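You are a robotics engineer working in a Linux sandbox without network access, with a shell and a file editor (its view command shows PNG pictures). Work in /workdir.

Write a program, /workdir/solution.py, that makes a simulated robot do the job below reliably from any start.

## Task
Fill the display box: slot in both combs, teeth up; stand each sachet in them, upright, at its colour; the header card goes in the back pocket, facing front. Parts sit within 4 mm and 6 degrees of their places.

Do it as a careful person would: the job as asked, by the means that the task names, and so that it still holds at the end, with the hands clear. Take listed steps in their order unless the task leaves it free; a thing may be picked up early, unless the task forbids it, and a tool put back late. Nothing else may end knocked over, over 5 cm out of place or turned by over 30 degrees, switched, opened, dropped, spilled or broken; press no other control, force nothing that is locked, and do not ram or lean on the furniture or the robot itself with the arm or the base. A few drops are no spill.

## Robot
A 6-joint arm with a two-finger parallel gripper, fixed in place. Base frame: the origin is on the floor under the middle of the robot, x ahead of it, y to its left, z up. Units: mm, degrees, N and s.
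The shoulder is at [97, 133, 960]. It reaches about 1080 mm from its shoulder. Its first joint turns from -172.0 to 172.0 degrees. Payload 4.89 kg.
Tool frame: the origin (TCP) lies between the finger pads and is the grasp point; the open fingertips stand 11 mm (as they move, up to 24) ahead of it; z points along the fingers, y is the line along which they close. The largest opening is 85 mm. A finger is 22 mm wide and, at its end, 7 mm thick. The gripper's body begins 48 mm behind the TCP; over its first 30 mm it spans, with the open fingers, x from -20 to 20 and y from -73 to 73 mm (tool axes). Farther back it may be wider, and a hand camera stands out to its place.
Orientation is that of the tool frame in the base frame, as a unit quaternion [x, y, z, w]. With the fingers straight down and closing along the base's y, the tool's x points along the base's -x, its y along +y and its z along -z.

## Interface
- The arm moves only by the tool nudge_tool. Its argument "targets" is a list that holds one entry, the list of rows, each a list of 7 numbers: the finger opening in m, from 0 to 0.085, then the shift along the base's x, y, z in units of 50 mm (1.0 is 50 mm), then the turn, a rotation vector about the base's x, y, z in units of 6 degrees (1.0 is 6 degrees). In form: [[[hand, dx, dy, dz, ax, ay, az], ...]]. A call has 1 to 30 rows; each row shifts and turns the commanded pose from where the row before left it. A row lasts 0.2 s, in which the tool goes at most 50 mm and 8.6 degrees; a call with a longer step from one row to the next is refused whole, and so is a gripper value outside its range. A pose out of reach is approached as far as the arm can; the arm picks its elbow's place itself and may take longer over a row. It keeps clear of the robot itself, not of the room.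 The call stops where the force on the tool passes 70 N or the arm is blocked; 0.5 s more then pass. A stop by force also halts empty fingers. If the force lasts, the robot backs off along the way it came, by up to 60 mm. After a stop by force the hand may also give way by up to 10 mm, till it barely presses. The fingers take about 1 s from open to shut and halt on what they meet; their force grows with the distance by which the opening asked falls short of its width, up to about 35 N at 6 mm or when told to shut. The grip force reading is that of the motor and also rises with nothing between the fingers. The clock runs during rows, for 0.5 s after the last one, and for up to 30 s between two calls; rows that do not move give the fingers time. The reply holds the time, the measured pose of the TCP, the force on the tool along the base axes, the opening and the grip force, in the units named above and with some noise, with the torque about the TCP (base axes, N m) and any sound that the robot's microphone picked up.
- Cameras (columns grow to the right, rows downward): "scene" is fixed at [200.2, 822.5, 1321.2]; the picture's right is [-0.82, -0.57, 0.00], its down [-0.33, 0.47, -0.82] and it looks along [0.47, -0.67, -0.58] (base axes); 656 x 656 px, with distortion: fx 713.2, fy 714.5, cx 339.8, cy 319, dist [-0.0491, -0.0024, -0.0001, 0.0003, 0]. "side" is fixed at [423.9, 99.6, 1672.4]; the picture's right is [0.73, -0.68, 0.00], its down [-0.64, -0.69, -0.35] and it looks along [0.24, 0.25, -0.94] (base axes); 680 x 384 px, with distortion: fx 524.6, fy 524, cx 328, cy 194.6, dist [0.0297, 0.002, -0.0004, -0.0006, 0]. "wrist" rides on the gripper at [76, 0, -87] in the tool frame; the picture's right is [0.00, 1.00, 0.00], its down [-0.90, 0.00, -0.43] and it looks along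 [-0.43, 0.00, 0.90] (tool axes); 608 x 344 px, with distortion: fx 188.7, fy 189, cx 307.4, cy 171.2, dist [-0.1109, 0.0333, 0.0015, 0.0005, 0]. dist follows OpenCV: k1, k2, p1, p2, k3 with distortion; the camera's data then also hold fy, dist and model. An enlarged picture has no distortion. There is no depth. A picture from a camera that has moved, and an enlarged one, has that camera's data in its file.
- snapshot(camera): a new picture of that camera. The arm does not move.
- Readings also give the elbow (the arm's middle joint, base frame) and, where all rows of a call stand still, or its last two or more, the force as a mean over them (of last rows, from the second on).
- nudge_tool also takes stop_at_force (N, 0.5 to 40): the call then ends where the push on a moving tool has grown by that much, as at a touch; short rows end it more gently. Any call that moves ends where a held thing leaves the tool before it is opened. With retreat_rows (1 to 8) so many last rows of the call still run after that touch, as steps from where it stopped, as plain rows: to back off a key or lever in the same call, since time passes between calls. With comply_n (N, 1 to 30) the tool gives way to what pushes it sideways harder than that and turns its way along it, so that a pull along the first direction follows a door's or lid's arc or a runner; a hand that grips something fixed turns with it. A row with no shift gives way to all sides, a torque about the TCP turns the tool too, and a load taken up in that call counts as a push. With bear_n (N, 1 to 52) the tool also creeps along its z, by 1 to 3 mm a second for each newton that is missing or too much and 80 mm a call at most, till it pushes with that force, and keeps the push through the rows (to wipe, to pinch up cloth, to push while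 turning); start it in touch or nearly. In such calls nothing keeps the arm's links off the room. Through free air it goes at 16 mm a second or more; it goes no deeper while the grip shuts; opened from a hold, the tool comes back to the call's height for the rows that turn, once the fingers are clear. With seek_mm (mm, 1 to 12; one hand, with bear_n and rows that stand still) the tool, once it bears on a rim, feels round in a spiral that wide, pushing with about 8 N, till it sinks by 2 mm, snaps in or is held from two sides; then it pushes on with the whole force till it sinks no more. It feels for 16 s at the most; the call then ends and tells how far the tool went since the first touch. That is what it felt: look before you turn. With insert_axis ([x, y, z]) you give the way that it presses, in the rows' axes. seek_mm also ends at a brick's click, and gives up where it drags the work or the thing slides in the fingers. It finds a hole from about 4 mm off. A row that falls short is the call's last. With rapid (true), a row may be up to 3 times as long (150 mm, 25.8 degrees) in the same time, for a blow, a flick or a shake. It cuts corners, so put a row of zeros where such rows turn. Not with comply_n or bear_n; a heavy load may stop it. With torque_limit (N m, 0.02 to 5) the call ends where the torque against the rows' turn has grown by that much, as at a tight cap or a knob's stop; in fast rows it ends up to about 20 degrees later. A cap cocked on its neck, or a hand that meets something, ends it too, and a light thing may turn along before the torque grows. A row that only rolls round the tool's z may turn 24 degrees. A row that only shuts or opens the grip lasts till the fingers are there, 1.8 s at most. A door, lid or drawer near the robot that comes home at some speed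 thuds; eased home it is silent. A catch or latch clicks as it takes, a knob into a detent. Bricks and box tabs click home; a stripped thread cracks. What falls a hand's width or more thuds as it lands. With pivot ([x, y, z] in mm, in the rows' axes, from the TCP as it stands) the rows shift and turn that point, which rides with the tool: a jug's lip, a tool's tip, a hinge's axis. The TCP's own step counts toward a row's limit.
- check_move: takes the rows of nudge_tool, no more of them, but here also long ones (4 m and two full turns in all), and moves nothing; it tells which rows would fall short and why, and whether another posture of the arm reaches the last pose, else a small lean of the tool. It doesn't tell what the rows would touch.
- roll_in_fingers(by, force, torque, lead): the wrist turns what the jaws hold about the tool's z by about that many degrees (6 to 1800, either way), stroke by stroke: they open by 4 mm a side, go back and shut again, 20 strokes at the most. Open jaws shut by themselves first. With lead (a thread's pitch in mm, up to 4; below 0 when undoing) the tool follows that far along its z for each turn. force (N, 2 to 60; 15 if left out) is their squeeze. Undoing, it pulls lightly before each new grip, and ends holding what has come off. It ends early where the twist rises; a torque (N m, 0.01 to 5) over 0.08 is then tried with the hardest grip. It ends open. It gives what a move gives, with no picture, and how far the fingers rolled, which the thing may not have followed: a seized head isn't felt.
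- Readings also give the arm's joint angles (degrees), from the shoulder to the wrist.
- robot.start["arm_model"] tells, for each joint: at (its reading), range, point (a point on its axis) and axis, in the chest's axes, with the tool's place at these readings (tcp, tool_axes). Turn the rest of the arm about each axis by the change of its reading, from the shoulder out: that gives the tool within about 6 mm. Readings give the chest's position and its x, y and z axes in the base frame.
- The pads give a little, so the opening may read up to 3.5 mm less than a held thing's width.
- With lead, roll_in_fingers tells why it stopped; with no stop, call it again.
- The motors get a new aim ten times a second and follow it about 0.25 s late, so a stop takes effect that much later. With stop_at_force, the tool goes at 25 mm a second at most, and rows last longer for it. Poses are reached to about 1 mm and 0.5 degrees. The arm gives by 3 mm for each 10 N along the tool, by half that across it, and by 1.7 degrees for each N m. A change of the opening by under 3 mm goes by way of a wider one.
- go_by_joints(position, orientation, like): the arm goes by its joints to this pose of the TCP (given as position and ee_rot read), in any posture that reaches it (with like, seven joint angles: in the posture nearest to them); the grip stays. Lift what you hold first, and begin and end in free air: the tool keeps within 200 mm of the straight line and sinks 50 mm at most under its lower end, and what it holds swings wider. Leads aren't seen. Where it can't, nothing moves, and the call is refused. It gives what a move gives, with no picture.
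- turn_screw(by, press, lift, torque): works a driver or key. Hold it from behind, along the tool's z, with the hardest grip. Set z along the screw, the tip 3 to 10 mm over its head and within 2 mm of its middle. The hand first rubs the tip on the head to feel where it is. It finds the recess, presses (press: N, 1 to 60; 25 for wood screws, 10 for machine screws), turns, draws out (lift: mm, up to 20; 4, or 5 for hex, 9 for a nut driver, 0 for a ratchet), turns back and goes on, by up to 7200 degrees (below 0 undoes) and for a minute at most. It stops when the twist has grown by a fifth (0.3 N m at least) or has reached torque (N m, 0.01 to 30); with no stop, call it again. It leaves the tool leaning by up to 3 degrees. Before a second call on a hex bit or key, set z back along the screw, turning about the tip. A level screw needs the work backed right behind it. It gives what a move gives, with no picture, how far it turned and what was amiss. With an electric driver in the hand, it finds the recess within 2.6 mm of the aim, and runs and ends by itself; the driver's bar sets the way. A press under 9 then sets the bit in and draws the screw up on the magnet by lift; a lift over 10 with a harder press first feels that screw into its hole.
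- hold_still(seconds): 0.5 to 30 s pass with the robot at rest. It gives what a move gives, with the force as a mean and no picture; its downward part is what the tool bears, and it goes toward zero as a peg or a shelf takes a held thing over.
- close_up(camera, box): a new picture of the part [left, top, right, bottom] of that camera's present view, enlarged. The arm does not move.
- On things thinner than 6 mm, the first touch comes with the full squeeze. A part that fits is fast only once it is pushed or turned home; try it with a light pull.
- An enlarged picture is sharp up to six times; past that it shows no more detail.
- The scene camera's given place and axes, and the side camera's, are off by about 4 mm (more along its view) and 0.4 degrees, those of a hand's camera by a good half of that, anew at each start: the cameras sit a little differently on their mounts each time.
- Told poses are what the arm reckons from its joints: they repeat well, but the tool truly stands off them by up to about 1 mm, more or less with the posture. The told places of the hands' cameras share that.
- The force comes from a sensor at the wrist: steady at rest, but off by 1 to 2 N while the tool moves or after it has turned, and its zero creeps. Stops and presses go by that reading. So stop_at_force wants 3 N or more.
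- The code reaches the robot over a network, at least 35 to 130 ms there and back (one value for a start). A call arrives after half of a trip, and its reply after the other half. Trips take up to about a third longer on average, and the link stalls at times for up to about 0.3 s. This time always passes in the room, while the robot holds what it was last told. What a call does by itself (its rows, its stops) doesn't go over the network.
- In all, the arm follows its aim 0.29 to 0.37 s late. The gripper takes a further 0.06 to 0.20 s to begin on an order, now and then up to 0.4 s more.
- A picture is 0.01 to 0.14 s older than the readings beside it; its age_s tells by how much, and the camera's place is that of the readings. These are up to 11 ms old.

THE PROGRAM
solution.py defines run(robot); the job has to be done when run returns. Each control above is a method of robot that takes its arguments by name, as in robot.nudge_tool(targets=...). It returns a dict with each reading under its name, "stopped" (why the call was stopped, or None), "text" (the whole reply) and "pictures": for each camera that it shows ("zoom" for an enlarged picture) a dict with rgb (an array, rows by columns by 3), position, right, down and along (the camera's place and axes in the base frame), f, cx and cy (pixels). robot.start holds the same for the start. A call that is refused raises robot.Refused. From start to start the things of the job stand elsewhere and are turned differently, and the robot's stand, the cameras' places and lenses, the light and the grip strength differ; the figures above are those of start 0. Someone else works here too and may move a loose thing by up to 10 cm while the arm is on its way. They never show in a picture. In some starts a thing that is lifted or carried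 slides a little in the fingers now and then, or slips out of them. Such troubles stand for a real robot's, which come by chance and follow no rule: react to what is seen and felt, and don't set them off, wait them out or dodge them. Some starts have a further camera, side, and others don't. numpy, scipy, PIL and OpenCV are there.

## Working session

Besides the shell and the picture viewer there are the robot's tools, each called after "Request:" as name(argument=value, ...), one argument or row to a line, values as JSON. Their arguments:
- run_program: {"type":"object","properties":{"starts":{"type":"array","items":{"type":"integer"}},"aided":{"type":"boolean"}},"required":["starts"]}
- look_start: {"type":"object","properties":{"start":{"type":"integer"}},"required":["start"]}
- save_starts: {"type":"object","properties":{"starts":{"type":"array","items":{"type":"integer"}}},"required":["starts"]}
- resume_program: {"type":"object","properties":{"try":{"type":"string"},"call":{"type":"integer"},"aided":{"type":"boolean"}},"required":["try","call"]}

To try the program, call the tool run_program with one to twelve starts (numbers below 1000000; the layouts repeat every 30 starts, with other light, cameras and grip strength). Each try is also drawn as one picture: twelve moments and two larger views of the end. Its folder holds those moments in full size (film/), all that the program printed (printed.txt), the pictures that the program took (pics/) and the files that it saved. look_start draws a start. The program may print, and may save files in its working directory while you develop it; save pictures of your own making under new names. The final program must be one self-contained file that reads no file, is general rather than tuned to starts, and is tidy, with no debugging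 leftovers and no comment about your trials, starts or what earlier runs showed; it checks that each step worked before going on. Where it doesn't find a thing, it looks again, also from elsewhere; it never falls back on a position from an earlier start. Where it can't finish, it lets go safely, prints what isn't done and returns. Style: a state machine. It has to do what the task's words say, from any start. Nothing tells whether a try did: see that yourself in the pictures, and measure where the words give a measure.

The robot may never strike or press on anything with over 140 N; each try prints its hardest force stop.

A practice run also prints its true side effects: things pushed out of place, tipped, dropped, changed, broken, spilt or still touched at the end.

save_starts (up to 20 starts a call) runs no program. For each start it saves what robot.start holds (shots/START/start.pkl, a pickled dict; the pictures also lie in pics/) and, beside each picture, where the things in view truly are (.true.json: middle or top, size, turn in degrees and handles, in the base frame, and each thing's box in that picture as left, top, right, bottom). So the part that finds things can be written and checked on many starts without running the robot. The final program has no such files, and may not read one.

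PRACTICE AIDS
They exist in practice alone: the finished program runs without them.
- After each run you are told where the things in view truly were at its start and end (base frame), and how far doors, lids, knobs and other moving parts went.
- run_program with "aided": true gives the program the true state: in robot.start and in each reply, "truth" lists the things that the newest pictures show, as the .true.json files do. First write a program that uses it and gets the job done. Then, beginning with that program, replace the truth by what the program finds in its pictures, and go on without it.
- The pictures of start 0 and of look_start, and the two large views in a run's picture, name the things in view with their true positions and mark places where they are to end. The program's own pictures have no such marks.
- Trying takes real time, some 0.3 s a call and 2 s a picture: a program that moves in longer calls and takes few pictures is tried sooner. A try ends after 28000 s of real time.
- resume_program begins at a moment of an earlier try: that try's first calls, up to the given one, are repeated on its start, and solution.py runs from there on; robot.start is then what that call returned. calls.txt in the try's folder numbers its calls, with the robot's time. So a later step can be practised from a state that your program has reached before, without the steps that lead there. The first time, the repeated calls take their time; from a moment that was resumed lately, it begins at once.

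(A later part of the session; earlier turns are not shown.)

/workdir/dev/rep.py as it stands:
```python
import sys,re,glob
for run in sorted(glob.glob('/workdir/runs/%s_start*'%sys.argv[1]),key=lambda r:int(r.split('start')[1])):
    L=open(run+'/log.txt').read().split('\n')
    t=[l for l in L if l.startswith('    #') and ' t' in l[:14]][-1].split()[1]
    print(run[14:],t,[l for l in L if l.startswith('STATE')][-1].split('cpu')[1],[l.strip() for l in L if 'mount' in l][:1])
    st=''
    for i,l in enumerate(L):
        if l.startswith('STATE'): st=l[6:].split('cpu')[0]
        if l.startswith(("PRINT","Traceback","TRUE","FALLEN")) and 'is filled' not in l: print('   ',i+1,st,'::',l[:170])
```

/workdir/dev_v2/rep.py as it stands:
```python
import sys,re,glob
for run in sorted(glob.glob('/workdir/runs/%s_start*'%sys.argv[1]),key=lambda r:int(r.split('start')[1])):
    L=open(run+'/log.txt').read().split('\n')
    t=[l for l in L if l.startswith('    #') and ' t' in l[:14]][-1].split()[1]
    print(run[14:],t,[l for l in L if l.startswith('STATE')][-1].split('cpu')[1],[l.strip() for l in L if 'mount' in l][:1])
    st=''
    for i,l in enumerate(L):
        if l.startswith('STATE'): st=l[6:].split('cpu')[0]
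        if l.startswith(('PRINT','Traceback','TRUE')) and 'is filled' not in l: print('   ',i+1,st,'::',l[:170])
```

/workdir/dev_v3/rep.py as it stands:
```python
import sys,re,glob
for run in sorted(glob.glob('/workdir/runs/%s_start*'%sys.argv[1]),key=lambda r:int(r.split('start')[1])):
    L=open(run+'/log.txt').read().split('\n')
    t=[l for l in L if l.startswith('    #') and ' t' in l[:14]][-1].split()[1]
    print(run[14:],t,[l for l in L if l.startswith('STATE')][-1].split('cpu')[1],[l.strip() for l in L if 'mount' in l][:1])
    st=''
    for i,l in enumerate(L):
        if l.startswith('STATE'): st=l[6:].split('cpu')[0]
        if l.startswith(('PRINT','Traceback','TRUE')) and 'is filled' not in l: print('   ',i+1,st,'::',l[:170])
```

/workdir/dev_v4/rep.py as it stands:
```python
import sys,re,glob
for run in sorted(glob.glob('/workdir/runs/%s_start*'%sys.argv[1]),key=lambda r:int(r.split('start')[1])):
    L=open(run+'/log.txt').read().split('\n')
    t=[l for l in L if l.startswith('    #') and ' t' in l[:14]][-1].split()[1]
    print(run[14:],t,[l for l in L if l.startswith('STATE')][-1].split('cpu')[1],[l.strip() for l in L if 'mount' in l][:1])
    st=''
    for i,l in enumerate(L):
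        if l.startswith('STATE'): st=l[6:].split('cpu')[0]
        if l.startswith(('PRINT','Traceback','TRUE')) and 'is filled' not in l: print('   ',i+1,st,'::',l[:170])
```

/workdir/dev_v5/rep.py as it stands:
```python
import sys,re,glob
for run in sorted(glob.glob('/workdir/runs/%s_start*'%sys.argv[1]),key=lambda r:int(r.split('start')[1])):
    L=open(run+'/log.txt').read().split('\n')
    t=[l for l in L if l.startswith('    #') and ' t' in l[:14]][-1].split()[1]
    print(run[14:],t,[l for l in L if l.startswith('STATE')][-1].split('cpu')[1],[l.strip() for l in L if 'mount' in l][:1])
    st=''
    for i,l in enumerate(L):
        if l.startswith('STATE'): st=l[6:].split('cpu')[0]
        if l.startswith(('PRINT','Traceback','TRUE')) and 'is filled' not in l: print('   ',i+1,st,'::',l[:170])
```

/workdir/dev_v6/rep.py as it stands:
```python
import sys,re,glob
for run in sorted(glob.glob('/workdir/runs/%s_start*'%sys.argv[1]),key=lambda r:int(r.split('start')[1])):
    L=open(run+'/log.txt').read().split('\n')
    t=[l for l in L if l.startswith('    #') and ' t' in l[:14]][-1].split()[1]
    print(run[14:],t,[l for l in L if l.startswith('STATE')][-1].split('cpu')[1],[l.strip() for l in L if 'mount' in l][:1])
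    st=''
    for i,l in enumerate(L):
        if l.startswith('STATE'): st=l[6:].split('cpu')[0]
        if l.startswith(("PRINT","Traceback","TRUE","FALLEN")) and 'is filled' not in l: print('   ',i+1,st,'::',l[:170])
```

Request:
run_program(
  starts=[140,141,142,143,144,145,146,147,148,149,150,151],
  aided=true,
)

```text
start 140: the program ran to its end; ended at 516 s after 305 calls; force stops 0; side effects: none; picture: runs/028_start140/film.png
truly, at the start (base frame, mm): display box middle [862.0, 337.0, 748.0], turned -46.0 degrees; card comb middle [758.0, 235.0, 745.0], turned -40.0 degrees; card comb middle [781.0, 263.0, 745.0], turned -40.0 degrees; mint sachet middle [883.0, 154.0, 764.0], turned 54.0 degrees; mint sachet middle [612.0, 432.0, 764.0], turned 61.0 degrees; mint sachet middle [958.0, 99.0, 764.0], turned 54.0 degrees; chamomile sachet middle [666.0, 403.0, 764.0], turned 61.0 degrees; chamomile sachet middle [933.0, 117.0, 764.0], turned 54.0 degrees; chamomile sachet middle [585.0, 447.0, 764.0], turned 61.0 degrees; hibiscus sachet middle [908.0, 136.0, 764.0], turned 54.0 degrees; hibiscus sachet middle [639.0, 417.0, 764.0], turned 61.0 degrees; hibiscus sachet middle [693.0, 388.0, 764.0], turned 61.0 degrees; header card middle [691.0, 551.0, 791.0], turned -36.0 degrees; sachet rack middle [639.0, 417.0, 734.0], turned -29.0 degrees; card rack middle [690.0, 550.0, 733.0], turned 54.0 degrees
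truly, at the end (base frame, mm): display box middle [862.0, 342.0, 748.0], turned -47.0 degrees; card comb middle [881.0, 361.0, 745.0], turned -47.0 degrees; card comb middle [837.0, 319.0, 745.0], turned -47.0 degrees; mint sachet middle [829.0, 372.0, 776.0], turned 43.0 degrees; mint sachet middle [815.0, 388.0, 776.0], turned 43.0 degrees; mint sachet middle [800.0, 403.0, 776.0], turned 43.0 degrees; chamomile sachet middle [873.0, 324.0, 776.0], turned 43.0 degrees; chamomile sachet middle [843.0, 356.0, 776.0], turned 43.0 degrees; chamomile sachet middle [859.0, 340.0, 776.0], turned 43.0 degrees; hibiscus sachet middle [918.0, 276.0, 776.0], turned 43.0 degrees; hibiscus sachet middle [902.0, 293.0, 776.0], turned 43.0 degrees; hibiscus sachet middle [888.0, 309.0, 776.0], turned 43.0 degrees; header card middle [906.0, 385.0, 791.0], turned -47.0 degrees; comb rack middle [769.0, 249.0, 728.0], turned 50.0 degrees; sachet rack middle [925.0, 123.0, 734.0], turned -37.0 degrees; crimping iron plug middle [1170.0, 315.0, 764.0], turned -135.0 degrees

start 141: the program ran to its end; ended at 473 s after 280 calls; force stops 0; side effects: none; picture: runs/028_start141/film.png
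truly, at the start (base frame, mm): display box middle [841.0, 364.0, 748.0], turned -47.0 degrees; card comb middle [691.0, 299.0, 745.0], turned -56.0 degrees; card comb middle [720.0, 319.0, 745.0], turned -56.0 degrees; mint sachet middle [865.0, 177.0, 764.0], turned 57.0 degrees; mint sachet middle [603.0, 545.0, 764.0], turned 30.0 degrees; mint sachet middle [943.0, 126.0, 764.0], turned 57.0 degrees; chamomile sachet middle [633.0, 491.0, 764.0], turned 30.0 degrees; chamomile sachet middle [917.0, 143.0, 764.0], turned 57.0 degrees; chamomile sachet middle [587.0, 572.0, 764.0], turned 30.0 degrees; hibiscus sachet middle [891.0, 160.0, 764.0], turned 57.0 degrees; hibiscus sachet middle [618.0, 518.0, 764.0], turned 30.0 degrees; hibiscus sachet middle [649.0, 465.0, 764.0], turned 30.0 degrees; header card middle [743.0, 549.0, 791.0], turned -35.0 degrees; comb rack middle [705.0, 309.0, 728.0], turned 34.0 degrees
truly, at the end (base frame, mm): display box middle [836.0, 368.0, 748.0], turned -47.0 degrees; card comb middle [855.0, 386.0, 745.0], turned -47.0 degrees; card comb middle [811.0, 344.0, 745.0], turned -46.0 degrees; mint sachet middle [773.0, 428.0, 776.0], turned 43.0 degrees; mint sachet middle [803.0, 397.0, 776.0], turned 43.0 degrees; mint sachet middle [787.0, 412.0, 776.0], turned 43.0 degrees; chamomile sachet middle [847.0, 350.0, 776.0], turned 43.0 degrees; chamomile sachet middle [832.0, 365.0, 776.0], turned 43.0 degrees; chamomile sachet middle [818.0, 381.0, 776.0], turned 43.0 degrees; hibiscus sachet middle [892.0, 301.0, 776.0], turned 43.0 degrees; hibiscus sachet middle [876.0, 319.0, 776.0], turned 43.0 degrees; hibiscus sachet middle [862.0, 334.0, 776.0], turned 43.0 degrees; header card middle [880.0, 410.0, 791.0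], turned -47.0 degrees; sachet rack middle [904.0, 152.0, 734.0], turned -33.0 degrees; comb rack middle [705.0, 308.0, 728.0], turned 34.0 degrees; crimping iron plug middle [1135.0, 350.0, 764.0], turned -135.0 degrees
truly, parts that move: crimping iron jaw turns from 16 (shut) to 0 (open) degrees: 16 at the start, 16 to 16 on the way, 16 at the end

start 142: the program ran to its end; ended at 537 s after 292 calls; force stops 0; side effects: none; picture: runs/028_start142/film.png
truly, at the start (base frame, mm): display box middle [829.0, 400.0, 748.0], turned -45.0 degrees; card comb middle [712.0, 287.0, 745.0], turned -62.0 degrees; card comb middle [744.0, 304.0, 745.0], turned -62.0 degrees; mint sachet middle [913.0, 244.0, 764.0], turned 64.0 degrees; mint sachet middle [571.0, 468.0, 764.0], turned 34.0 degrees; mint sachet middle [997.0, 203.0, 764.0], turned 64.0 degrees; chamomile sachet middle [606.0, 417.0, 764.0], turned 34.0 degrees; chamomile sachet middle [969.0, 217.0, 764.0], turned 64.0 degrees; chamomile sachet middle [554.0, 494.0, 764.0], turned 34.0 degrees; hibiscus sachet middle [941.0, 230.0, 764.0], turned 64.0 degrees; hibiscus sachet middle [589.0, 443.0, 764.0], turned 34.0 degrees; hibiscus sachet middle [623.0, 391.0, 764.0], turned 34.0 degrees; header card middle [679.0, 554.0, 791.0], turned -38.0 degrees; comb rack middle [728.0, 296.0, 728.0], turned 28.0 degrees
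truly, at the end (base frame, mm): display box middle [827.0, 404.0, 748.0], turned -45.0 degrees; card comb middle [846.0, 422.0, 745.0], turned -45.0 degrees; card comb middle [803.0, 380.0, 745.0], turned -45.0 degrees; mint sachet middle [794.0, 432.0, 776.0], turned 45.0 degrees; mint sachet middle [763.0, 462.0, 776.0], turned 45.0 degrees; mint sachet middle [779.0, 447.0, 776.0], turned 45.0 degrees; chamomile sachet middle [824.0, 402.0, 776.0], turned 45.0 degrees; chamomile sachet middle [809.0, 416.0, 776.0], turned 45.0 degrees; chamomile sachet middle [839.0, 386.0, 776.0], turned 44.0 degrees; hibiscus sachet middle [884.0, 339.0, 776.0], turned 44.0 degrees; hibiscus sachet middle [869.0, 356.0, 776.0], turned 45.0 degrees; hibiscus sachet middle [854.0, 370.0, 776.0], turned 45.0 degrees; header card middle [871.0, 448.0, 791.0], turned -46.0 degrees; sachet rack middle [956.0, 223.0, 734.0], turned -28.0 degrees; comb rack middle [728.0, 296.0, 728.0], turned 28.0 degrees; crimping iron cord middle [914.0, 575.0, 729.0]

start 143: the program ran to its end; ended at 515 s after 294 calls; force stops 0; side effects: none; picture: runs/028_start143/film.png
truly, at the start (base frame, mm): display box middle [820.0, 322.0, 748.0], turned -48.0 degrees; card comb middle [674.0, 259.0, 745.0], turned -40.0 degrees; card comb middle [698.0, 287.0, 745.0], turned -40.0 degrees; mint sachet middle [886.0, 188.0, 764.0], turned 48.0 degrees; mint sachet middle [524.0, 465.0, 764.0], turned 40.0 degrees; mint sachet middle [956.0, 126.0, 764.0], turned 48.0 degrees; chamomile sachet middle [564.0, 418.0, 764.0], turned 40.0 degrees; chamomile sachet middle [933.0, 146.0, 764.0], turned 48.0 degrees; chamomile sachet middle [504.0, 489.0, 764.0], turned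 40.0 degrees; hibiscus sachet middle [909.0, 167.0, 764.0], turned 48.0 degrees; hibiscus sachet middle [544.0, 442.0, 764.0], turned 40.0 degrees; hibiscus sachet middle [584.0, 394.0, 764.0], turned 40.0 degrees; header card middle [649.0, 528.0, 791.0], turned -26.0 degrees
truly, at the end (base frame, mm): display box middle [815.0, 328.0, 748.0], turned -48.0 degrees; card comb middle [789.0, 306.0, 745.0], turned -48.0 degrees; card comb middle [835.0, 346.0, 745.0], turned -48.0 degrees; mint sachet middle [754.0, 390.0, 776.0], turned 42.0 degrees; mint sachet middle [769.0, 374.0, 776.0], turned 41.0 degrees; mint sachet middle [785.0, 359.0, 776.0], turned 41.0 degrees; chamomile sachet middle [797.0, 342.0, 776.0], turned 41.0 degrees; chamomile sachet middle [826.0, 310.0, 776.0], turned 41.0 degrees; chamomile sachet middle [812.0, 326.0, 776.0], turned 41.0 degrees; hibiscus sachet middle [869.0, 262.0, 776.0], turned 41.0 degrees; hibiscus sachet middle [854.0, 278.0, 776.0], turned 41.0 degrees; hibiscus sachet middle [840.0, 294.0, 776.0], turned 41.0 degrees; header card middle [861.0, 370.0, 791.0], turned -49.0 degrees; sachet rack middle [921.0, 156.0, 734.0], turned -41.0 degrees; comb rack middle [686.0, 273.0, 728.0], turned 50.0 degrees; crimping iron plug middle [1099.0, 315.0, 764.0], turned -135.0 degrees
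truly, parts that move: crimping iron jaw turns from 16 (shut) to 0 (open) degrees: 16 at the start, 16 to 16 on the way, 16 at the end

start 144: the program ran to its end; ended at 463 s after 272 calls; force stops 0; side effects: none; picture: runs/028_start144/film.png
truly, at the start (base frame, mm): display box middle [790.0, 412.0, 748.0], turned -45.0 degrees; card comb middle [688.0, 322.0, 745.0], turned -43.0 degrees; card comb middle [712.0, 348.0, 745.0], turned -43.0 degrees; mint sachet middle [837.0, 226.0, 764.0], turned 14.0 degrees; mint sachet middle [568.0, 567.0, 764.0], turned 25.0 degrees; mint sachet middle [859.0, 135.0, 764.0], turned 14.0 degrees; chamomile sachet middle [594.0, 511.0, 764.0], turned 25.0 degrees; chamomile sachet middle [852.0, 166.0, 764.0], turned 14.0 degrees; chamomile sachet middle [555.0, 595.0, 764.0], turned 25.0 degrees; hibiscus sachet middle [844.0, 196.0, 764.0], turned 14.0 degrees; hibiscus sachet middle [581.0, 539.0, 764.0], turned 25.0 degrees; hibiscus sachet middle [607.0, 483.0, 764.0], turned 25.0 degrees; header card middle [676.0, 616.0, 791.0], turned -38.0 degrees
truly, at the end (base frame, mm): display box middle [786.0, 417.0, 748.0], turned -44.0 degrees; card comb middle [804.0, 436.0, 745.0], turned -44.0 degrees; card comb middle [762.0, 392.0, 745.0], turned -44.0 degrees; mint sachet middle [721.0, 474.0, 776.0], turned 46.0 degrees; mint sachet middle [752.0, 444.0, 776.0], turned 46.0 degrees; mint sachet middle [735.0, 459.0, 776.0], turned 46.0 degrees; chamomile sachet middle [766.0, 429.0, 776.0], turned 46.0 degrees; chamomile sachet middle [782.0, 414.0, 776.0], turned 46.0 degrees; chamomile sachet middle [798.0, 399.0, 776.0], turned 46.0 degrees; hibiscus sachet middle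 [828.0, 369.0, 776.0], turned 46.0 degrees; hibiscus sachet middle [844.0, 354.0, 776.0], turned 46.0 degrees; hibiscus sachet middle [813.0, 384.0, 776.0], turned 46.0 degrees; header card middle [829.0, 461.0, 791.0], turned -45.0 degrees; comb rack middle [700.0, 335.0, 728.0], turned 48.0 degrees; sachet rack middle [848.0, 181.0, 734.0], turned -76.0 degrees; crimping iron plug middle [1099.0, 386.0, 764.0], turned -135.0 degrees
truly, parts that move: crimping iron jaw turns from 16 (shut) to 0 (open) degrees: 16 at the start, 16 to 16 on the way, 16 at the end

start 145: the program ran to its end; ended at 488 s after 280 calls; force stops 0; side effects: none; picture: runs/028_start145/film.png
truly, at the start (base frame, mm): display box middle [736.0, 438.0, 748.0], turned -44.0 degrees; card comb middle [690.0, 277.0, 745.0], turned -36.0 degrees; card comb middle [711.0, 306.0, 745.0], turned -36.0 degrees; mint sachet middle [851.0, 329.0, 764.0], turned 30.0 degrees; mint sachet middle [491.0, 572.0, 764.0], turned 36.0 degrees; mint sachet middle [897.0, 248.0, 764.0], turned 30.0 degrees; chamomile sachet middle [527.0, 521.0, 764.0], turned 36.0 degrees; chamomile sachet middle [882.0, 275.0, 764.0], turned 30.0 degrees; chamomile sachet middle [473.0, 597.0, 764.0], turned 36.0 degrees; hibiscus sachet middle [866.0, 302.0, 764.0], turned 30.0 degrees; hibiscus sachet middle [509.0, 547.0, 764.0], turned 36.0 degrees; hibiscus sachet middle [545.0, 496.0, 764.0], turned 36.0 degrees; header card middle [652.0, 645.0, 791.0], turned -53.0 degrees; sachet rack middle [509.0, 547.0, 734.0], turned -54.0 degrees
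truly, at the end (base frame, mm): display box middle [731.0, 441.0, 748.0], turned -44.0 degrees; card comb middle [749.0, 460.0, 745.0], turned -44.0 degrees; card comb middle [708.0, 417.0, 745.0], turned -44.0 degrees; mint sachet middle [698.0, 469.0, 776.0], turned 46.0 degrees; mint sachet middle [667.0, 499.0, 776.0], turned 46.0 degrees; mint sachet middle [682.0, 483.0, 776.0], turned 46.0 degrees; chamomile sachet middle [713.0, 454.0, 776.0], turned 46.0 degrees; chamomile sachet middle [728.0, 439.0, 776.0], turned 46.0 degrees; chamomile sachet middle [485.0, 582.0, 751.0], turned 35.0 degrees; hibiscus sachet middle [790.0, 379.0, 776.0], turned 46.0 degrees; hibiscus sachet middle [775.0, 394.0, 776.0], turned 46.0 degrees; hibiscus sachet middle [760.0, 410.0, 776.0], turned 46.0 degrees; header card middle [773.0, 485.0, 791.0], turned -44.0 degrees; comb rack middle [701.0, 292.0, 728.0], turned 54.0 degrees; sachet rack middle [874.0, 288.0, 734.0], turned -60.0 degrees; crimping iron plug middle [1064.0, 421.0, 764.0], turned -135.0 degrees
truly, parts that move: crimping iron jaw turns from 16 (shut) to 0 (open) degrees: 16 at the start, 16 to 16 on the way, 16 at the end

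start 146: the program ran to its end; ended at 474 s after 284 calls; force stops 0; side effects: none; picture: runs/028_start146/film.png
truly, at the start (base frame, mm): display box middle [756.0, 370.0, 748.0], turned -37.0 degrees; card comb middle [704.0, 211.0, 745.0], turned -42.0 degrees; card comb middle [729.0, 237.0, 745.0], turned -42.0 degrees; mint sachet middle [865.0, 256.0, 764.0], turned 30.0 degrees; mint sachet middle [530.0, 515.0, 764.0], turned 32.0 degrees; mint sachet middle [911.0, 176.0, 764.0], turned 30.0 degrees; chamomile sachet middle [563.0, 462.0, 764.0], turned 32.0 degrees; chamomile sachet middle [896.0, 203.0, 764.0], turned 30.0 degrees; chamomile sachet middle [514.0, 541.0, 764.0], turned 32.0 degrees; hibiscus sachet middle [880.0, 229.0, 764.0], turned 30.0 degrees; hibiscus sachet middle [546.0, 489.0, 764.0], turned 32.0 degrees; hibiscus sachet middle [579.0, 436.0, 764.0], turned 32.0 degrees; header card middle [644.0, 564.0, 791.0], turned -59.0 degrees
truly, at the end (base frame, mm): display box middle [751.0, 373.0, 748.0], turned -37.0 degrees; card comb middle [731.0, 346.0, 745.0], turned -37.0 degrees; card comb middle [767.0, 394.0, 745.0], turned -37.0 degrees; mint sachet middle [698.0, 410.0, 776.0], turned 53.0 degrees; mint sachet middle [715.0, 396.0, 776.0], turned 53.0 degrees; mint sachet middle [680.0, 422.0, 776.0], turned 53.0 degrees; chamomile sachet middle [766.0, 358.0, 776.0], turned 53.0 degrees; chamomile sachet middle [731.0, 383.0, 776.0], turned 53.0 degrees; chamomile sachet middle [749.0, 369.0, 776.0], turned 53.0 degrees; hibiscus sachet middle [801.0, 332.0, 776.0], turned 53.0 degrees; hibiscus sachet middle [817.0, 318.0, 776.0], turned 53.0 degrees; hibiscus sachet middle [783.0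, 345.0, 776.0], turned 53.0 degrees; header card middle [788.0, 423.0, 791.0], turned -37.0 degrees; sachet rack middle [888.0, 216.0, 734.0], turned -60.0 degrees; comb rack middle [716.0, 224.0, 728.0], turned 47.0 degrees; crimping iron plug middle [1064.0, 350.0, 764.0], turned -135.0 degrees
truly, parts that move: crimping iron jaw turns from 16 (shut) to 0 (open) degrees: 16 at the start, 16 to 16 on the way, 16 at the end

start 147: the program ran to its end; ended at 458 s after 272 calls; force stops 0; side effects: none; picture: runs/028_start147/film.png
truly, at the start (base frame, mm): display box middle [699.0, 384.0, 748.0], turned -43.0 degrees; card comb middle [536.0, 302.0, 745.0], turned -46.0 degrees; card comb middle [562.0, 327.0, 745.0], turned -46.0 degrees; mint sachet middle [812.0, 267.0, 764.0], turned 68.0 degrees; mint sachet middle [454.0, 541.0, 764.0], turned 41.0 degrees; mint sachet middle [899.0, 232.0, 764.0], turned 68.0 degrees; chamomile sachet middle [494.0, 494.0, 764.0], turned 41.0 degrees; chamomile sachet middle [870.0, 244.0, 764.0], turned 68.0 degrees; chamomile sachet middle [434.0, 564.0, 764.0], turned 41.0 degrees; hibiscus sachet middle [841.0, 255.0, 764.0], turned 68.0 degrees; hibiscus sachet middle [474.0, 517.0, 764.0], turned 41.0 degrees; hibiscus sachet middle [515.0, 470.0, 764.0], turned 41.0 degrees; header card middle [542.0, 604.0, 791.0], turned -52.0 degrees; sachet rack middle [474.0, 517.0, 734.0], turned -49.0 degrees; comb rack middle [549.0, 314.0, 728.0], turned 44.0 degrees; card rack middle [540.0, 603.0, 733.0], turned 38.0 degrees
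truly, at the end (base frame, mm): display box middle [696.0, 388.0, 748.0], turned -44.0 degrees; card comb middle [715.0, 407.0, 745.0], turned -44.0 degrees; card comb middle [672.0, 363.0, 745.0], turned -44.0 degrees; mint sachet middle [662.0, 416.0, 776.0], turned 46.0 degrees; mint sachet middle [631.0, 445.0, 776.0], turned 46.0 degrees; mint sachet middle [646.0, 430.0, 776.0], turned 46.0 degrees; chamomile sachet middle [693.0, 386.0, 776.0], turned 46.0 degrees; chamomile sachet middle [708.0, 370.0, 776.0], turned 46.0 degrees; chamomile sachet middle [678.0, 400.0, 776.0], turned 46.0 degrees; hibiscus sachet middle [740.0, 340.0, 776.0], turned 46.0 degrees; hibiscus sachet middle [757.0, 325.0, 776.0], turned 46.0 degrees; hibiscus sachet middle [724.0, 356.0, 776.0], turned 46.0 degrees; header card middle [737.0, 433.0, 791.0], turned -44.0 degrees; sachet rack middle [856.0, 249.0, 734.0], turned -22.0 degrees; comb rack middle [549.0, 314.0, 728.0], turned 44.0 degrees; crimping iron plug middle [993.0, 350.0, 764.0], turned -135.0 degrees
truly, parts that move: crimping iron jaw turns from 16 (shut) to 0 (open) degrees: 16 at the start, 16 to 16 on the way, 16 at the end

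start 148: the program ran to its end; ended at 481 s after 279 calls; force stops 0; side effects: none; picture: runs/028_start148/film.png
truly, at the start (base frame, mm): display box middle [748.0, 454.0, 748.0], turned -43.0 degrees; card comb middle [646.0, 353.0, 745.0], turned -51.0 degrees; card comb middle [674.0, 376.0, 745.0], turned -51.0 degrees; mint sachet middle [859.0, 330.0, 764.0], turned 67.0 degrees; mint sachet middle [520.0, 609.0, 764.0], turned 41.0 degrees; mint sachet middle [945.0, 293.0, 764.0], turned 67.0 degrees; chamomile sachet middle [560.0, 563.0, 764.0], turned 41.0 degrees; chamomile sachet middle [916.0, 305.0, 764.0], turned 67.0 degrees; chamomile sachet middle [499.0, 632.0, 764.0], turned 41.0 degrees; hibiscus sachet middle [888.0, 317.0, 764.0], turned 67.0 degrees; hibiscus sachet middle [540.0, 586.0, 764.0], turned 41.0 degrees; hibiscus sachet middle [581.0, 539.0, 764.0], turned 41.0 degrees; header card middle [627.0, 668.0, 791.0], turned -46.0 degrees
truly, at the end (base frame, mm): display box middle [745.0, 458.0, 748.0], turned -43.0 degrees; card comb middle [764.0, 477.0, 745.0], turned -43.0 degrees; card comb middle [723.0, 432.0, 745.0], turned -43.0 degrees; mint sachet middle [695.0, 499.0, 776.0], turned 47.0 degrees; mint sachet middle [712.0, 483.0, 776.0], turned 47.0 degrees; mint sachet middle [680.0, 513.0, 776.0], turned 47.0 degrees; chamomile sachet middle [743.0, 456.0, 776.0], turned 47.0 degrees; chamomile sachet middle [729.0, 468.0, 776.0], turned 47.0 degrees; chamomile sachet middle [759.0, 441.0, 776.0], turned 47.0 degrees; hibiscus sachet middle [806.0, 397.0, 776.0], turned 47.0 degrees; hibiscus sachet middle [790.0, 411.0, 776.0], turned 47.0 degrees; hibiscus sachet middle [776.0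, 424.0, 776.0], turned 47.0 degrees; header card middle [787.0, 504.0, 791.0], turned -43.0 degrees; sachet rack middle [907.0, 310.0, 734.0], turned -24.0 degrees; comb rack middle [659.0, 365.0, 728.0], turned 39.0 degrees; crimping iron plug middle [1064.0, 421.0, 764.0], turned -135.0 degrees
truly, parts that move: crimping iron jaw turns from 16 (shut) to 0 (open) degrees: 16 at the start, 16 to 16 on the way, 16 at the end

start 149: the program ran to its end; ended at 465 s after 274 calls; force stops 0; side effects: none; picture: runs/028_start149/film.png
truly, at the start (base frame, mm): display box middle [692.0, 389.0, 748.0], turned -46.0 degrees; card comb middle [639.0, 225.0, 745.0], turned -43.0 degrees; card comb middle [663.0, 251.0, 745.0], turned -43.0 degrees; mint sachet middle [829.0, 318.0, 764.0], turned 37.0 degrees; mint sachet middle [428.0, 510.0, 764.0], turned 63.0 degrees; mint sachet middle [884.0, 243.0, 764.0], turned 37.0 degrees; chamomile sachet middle [484.0, 482.0, 764.0], turned 63.0 degrees; chamomile sachet middle [866.0, 268.0, 764.0], turned 37.0 degrees; chamomile sachet middle [401.0, 524.0, 764.0], turned 63.0 degrees; hibiscus sachet middle [847.0, 293.0, 764.0], turned 37.0 degrees; hibiscus sachet middle [456.0, 496.0, 764.0], turned 63.0 degrees; hibiscus sachet middle [511.0, 468.0, 764.0], turned 63.0 degrees; header card middle [564.0, 573.0, 791.0], turned -60.0 degrees; sachet rack middle [456.0, 496.0, 734.0], turned -27.0 degrees; card rack middle [562.0, 572.0, 733.0], turned 30.0 degrees
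truly, at the end (base frame, mm): display box middle [689.0, 395.0, 748.0], turned -45.0 degrees; card comb middle [664.0, 371.0, 745.0], turned -45.0 degrees; card comb middle [707.0, 414.0, 745.0], turned -45.0 degrees; mint sachet middle [655.0, 423.0, 776.0], turned 45.0 degrees; mint sachet middle [641.0, 439.0, 776.0], turned 45.0 degrees; mint sachet middle [624.0, 453.0, 776.0], turned 45.0 degrees; chamomile sachet middle [686.0, 393.0, 776.0], turned 45.0 degrees; chamomile sachet middle [701.0, 377.0, 776.0], turned 45.0 degrees; chamomile sachet middle [670.0, 408.0, 776.0], turned 45.0 degrees; hibiscus sachet middle [746.0, 332.0, 776.0], turned 45.0 degrees; hibiscus sachet middle [731.0, 347.0, 776.0], turned 45.0 degrees; hibiscus sachet middle [715.0, 362.0, 776.0], turned 45.0 degrees; header card middle [732.0, 437.0, 791.0], turned -45.0 degrees; sachet rack middle [857.0, 280.0, 734.0], turned -53.0 degrees; comb rack middle [651.0, 239.0, 728.0], turned 47.0 degrees; crimping iron plug middle [993.0, 350.0, 764.0], turned -135.0 degrees
truly, parts that move: crimping iron jaw turns from 16 (shut) to 0 (open) degrees: 16 at the start, 16 to 16 on the way, 16 at the end

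start 150: the program ran to its end; ended at 483 s after 272 calls; force stops 0; side effects: none; picture: runs/028_start150/film.png
truly, at the start (base frame, mm): display box middle [722.0, 360.0, 748.0], turned -44.0 degrees; card comb middle [620.0, 260.0, 745.0], turned -46.0 degrees; card comb middle [646.0, 286.0, 745.0], turned -46.0 degrees; mint sachet middle [792.0, 175.0, 764.0], turned 46.0 degrees; mint sachet middle [507.0, 503.0, 764.0], turned 31.0 degrees; mint sachet middle [859.0, 110.0, 764.0], turned 46.0 degrees; chamomile sachet middle [539.0, 449.0, 764.0], turned 31.0 degrees; chamomile sachet middle [837.0, 132.0, 764.0], turned 46.0 degrees; chamomile sachet middle [491.0, 529.0, 764.0], turned 31.0 degrees; hibiscus sachet middle [815.0, 153.0, 764.0], turned 46.0 degrees; hibiscus sachet middle [523.0, 476.0, 764.0], turned 31.0 degrees; hibiscus sachet middle [555.0, 423.0, 764.0], turned 31.0 degrees; header card middle [599.0, 570.0, 791.0], turned -60.0 degrees; sachet rack middle [523.0, 476.0, 734.0], turned -59.0 degrees
truly, at the end (base frame, mm): display box middle [719.0, 364.0, 748.0], turned -44.0 degrees; card comb middle [695.0, 339.0, 745.0], turned -43.0 degrees; card comb middle [737.0, 383.0, 745.0], turned -44.0 degrees; mint sachet middle [653.0, 420.0, 776.0], turned 47.0 degrees; mint sachet middle [685.0, 391.0, 776.0], turned 47.0 degrees; mint sachet middle [669.0, 405.0, 776.0], turned 47.0 degrees; chamomile sachet middle [716.0, 362.0, 776.0], turned 47.0 degrees; chamomile sachet middle [700.0, 376.0, 776.0], turned 47.0 degrees; chamomile sachet middle [731.0, 347.0, 776.0], turned 47.0 degrees; hibiscus sachet middle [776.0, 300.0, 776.0], turned 47.0 degrees; hibiscus sachet middle [762.0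, 317.0, 776.0], turned 47.0 degrees; hibiscus sachet middle [747.0, 332.0, 776.0], turned 47.0 degrees; header card middle [761.0, 408.0, 791.0], turned -44.0 degrees; comb rack middle [633.0, 273.0, 728.0], turned 44.0 degrees; sachet rack middle [826.0, 142.0, 734.0], turned -43.0 degrees; crimping iron plug middle [1064.0, 350.0, 764.0], turned -135.0 degrees

start 151: the program ran to its end; ended at 497 s after 295 calls; force stops 0; side effects: none; picture: runs/028_start151/film.png
truly, at the start (base frame, mm): display box middle [833.0, 387.0, 748.0], turned -47.0 degrees; card comb middle [701.0, 253.0, 745.0], turned -44.0 degrees; card comb middle [726.0, 279.0, 745.0], turned -44.0 degrees; mint sachet middle [841.0, 158.0, 764.0], turned 51.0 degrees; mint sachet middle [570.0, 445.0, 764.0], turned 43.0 degrees; mint sachet middle [913.0, 100.0, 764.0], turned 51.0 degrees; chamomile sachet middle [612.0, 400.0, 764.0], turned 43.0 degrees; chamomile sachet middle [889.0, 119.0, 764.0], turned 51.0 degrees; chamomile sachet middle [548.0, 467.0, 764.0], turned 43.0 degrees; hibiscus sachet middle [865.0, 139.0, 764.0], turned 51.0 degrees; hibiscus sachet middle [591.0, 422.0, 764.0], turned 43.0 degrees; hibiscus sachet middle [633.0, 377.0, 764.0], turned 43.0 degrees; header card middle [641.0, 526.0, 791.0], turned -63.0 degrees
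truly, at the end (base frame, mm): display box middle [831.0, 391.0, 748.0], turned -47.0 degrees; card comb middle [850.0, 409.0, 745.0], turned -47.0 degrees; card comb middle [805.0, 368.0, 745.0], turned -47.0 degrees; mint sachet middle [798.0, 421.0, 776.0], turned 43.0 degrees; mint sachet middle [769.0, 453.0, 776.0], turned 43.0 degrees; mint sachet middle [784.0, 437.0, 776.0], turned 43.0 degrees; chamomile sachet middle [813.0, 405.0, 776.0], turned 43.0 degrees; chamomile sachet middle [842.0, 373.0, 776.0], turned 43.0 degrees; chamomile sachet middle [828.0, 389.0, 776.0], turned 43.0 degrees; hibiscus sachet middle [886.0, 326.0, 776.0], turned 43.0 degrees; hibiscus sachet middle [872.0, 342.0, 776.0], turned 43.0 degrees; hibiscus sachet middle [857.0, 358.0, 776.0], turned 43.0 degrees; header card middle [876.0, 434.0, 791.0], turned -47.0 degrees; comb rack middle [714.0, 266.0, 728.0], turned 46.0 degrees; sachet rack middle [878.0, 128.0, 734.0], turned -39.0 degrees; crimping iron plug middle [1135.0, 350.0, 764.0], turned -135.0 degrees
```

```bash
cd /workdir/dev; python3 rep.py 028 | cut -c1-170 | uniq -f2 -c
```

```text
      1 028_start140 t514  39 ['mount [2.08, 4.35, 0.02, 0.19, -0.05, 0.21]']
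      1     300 lift green sachet | green sachet in slot 3  :: PRINT the green sachet slid in the fingers
      1     757 report header card | header card  :: TRUE ok [1.8 3. ] []
      1 028_start141 t471  37 ['mount [1.34, 1.37, -3.17, 0.14, 0.09, -0.08]']
      1     656 insert header card | header card  :: PRINT the header card caught on the way in
      1     723 report header card | header card  :: TRUE ok [2.3 3. ] []
      1 028_start142 t535  40 ['mount [-1.13, 1.22, 2.03, 0.13, -0.05, 0.09]']
      2     665 insert header card | header card  :: PRINT the header card caught on the way in
      1     747 report header card | header card  :: TRUE ok [1.8 3. ] []
      1 028_start143 t513  40 ['mount [-1.15, -0.66, -1.02, 0.1, -0.06, -0.21]']
      1     522 lift red sachet | red sachet in slot 8  :: PRINT the red sachet slid in the fingers
      1     739 report header card | header card  :: TRUE ok [2.5 1. ] []
      1 028_start144 t460  36 ['mount [1.33, 1.1, 2.47, 0.4, 0.08, -0.05]']
      1     701 report header card | header card  :: TRUE ok [2.1 1.4] []
      1 028_start145 t486  47 ['mount [3.63, -0.23, -1.84, 0.03, 0.02, -0.13]']
      1     343 lift yellow sachet | yellow sachet in slot 4  :: PRINT the yellow sachet slid in the fingers
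      1     346 put_back yellow sachet | yellow sachet in slot 4  :: PRINT put_back: stopped in row 3: the held thing left the tool; the commanded pose is now the measured one
      1     385 seek yellow sachet | yellow sachet in slot 4  :: PRINT found 0.97 [484.9 580.6 751.5] yaw 35 tilt 89 lean 88 z [747. 756.] err [ 1.1 -0.3  0.5] yaw 0.1 tilt 90/88
      1     388 retrieve yellow sachet | yellow sachet in slot 4  :: PRINT the fingers have no way to the fallen yellow sachet
      1     714 report header card | header card  :: PRINT Not done: yellow sachet in slot 6
      1     729 report header card | header card  :: TRUE BAD [22.2  0. ] ['yellow sachet in slot 6 [ 0.5 22.2  0. ] 0/0']
      1 028_start146 t473  46 ['mount [1.23, 2.27, 1.11, 0.03, -0.01, 0.1]']
      1     774 report header card | header card  :: TRUE ok [1.7 0. ] []
      1 028_start147 t456  33 ['mount [0.37, 2.43, -3.68, 0.14, 0.07, 0.1]']
      1     695 report header card | header card  :: TRUE ok [2.3 3. ] []
      1 028_start148 t479  41 ['mount [1.12, 1.28, 0.86, 0.1, 0.01, 0.29]']
      1     750 report header card | header card  :: TRUE ok [3.1 4. ] []
      1 028_start149 t463  40 ['mount [-0.79, 2.5, 2.67, 0.05, 0.02, -0.11]']
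      1     712 report header card | header card  :: TRUE ok [1.7 1. ] []
      1 028_start150 t480  38 ['mount [1.13, 1.5, -3.8, 0.01, -0.02, 0.09]']
      1     695 report header card | header card  :: TRUE ok [2.4 1. ] []
      1 028_start151 t495  45 ['mount [2.72, 0.83, -0.2, -0.04, 0.17, 0.14]']
      1     520 lift red sachet | red sachet in slot 8  :: PRINT lift: the red sachet is not between the fingers
      1     745 report header card | header card  :: TRUE ok [2.2 1. ] []
```

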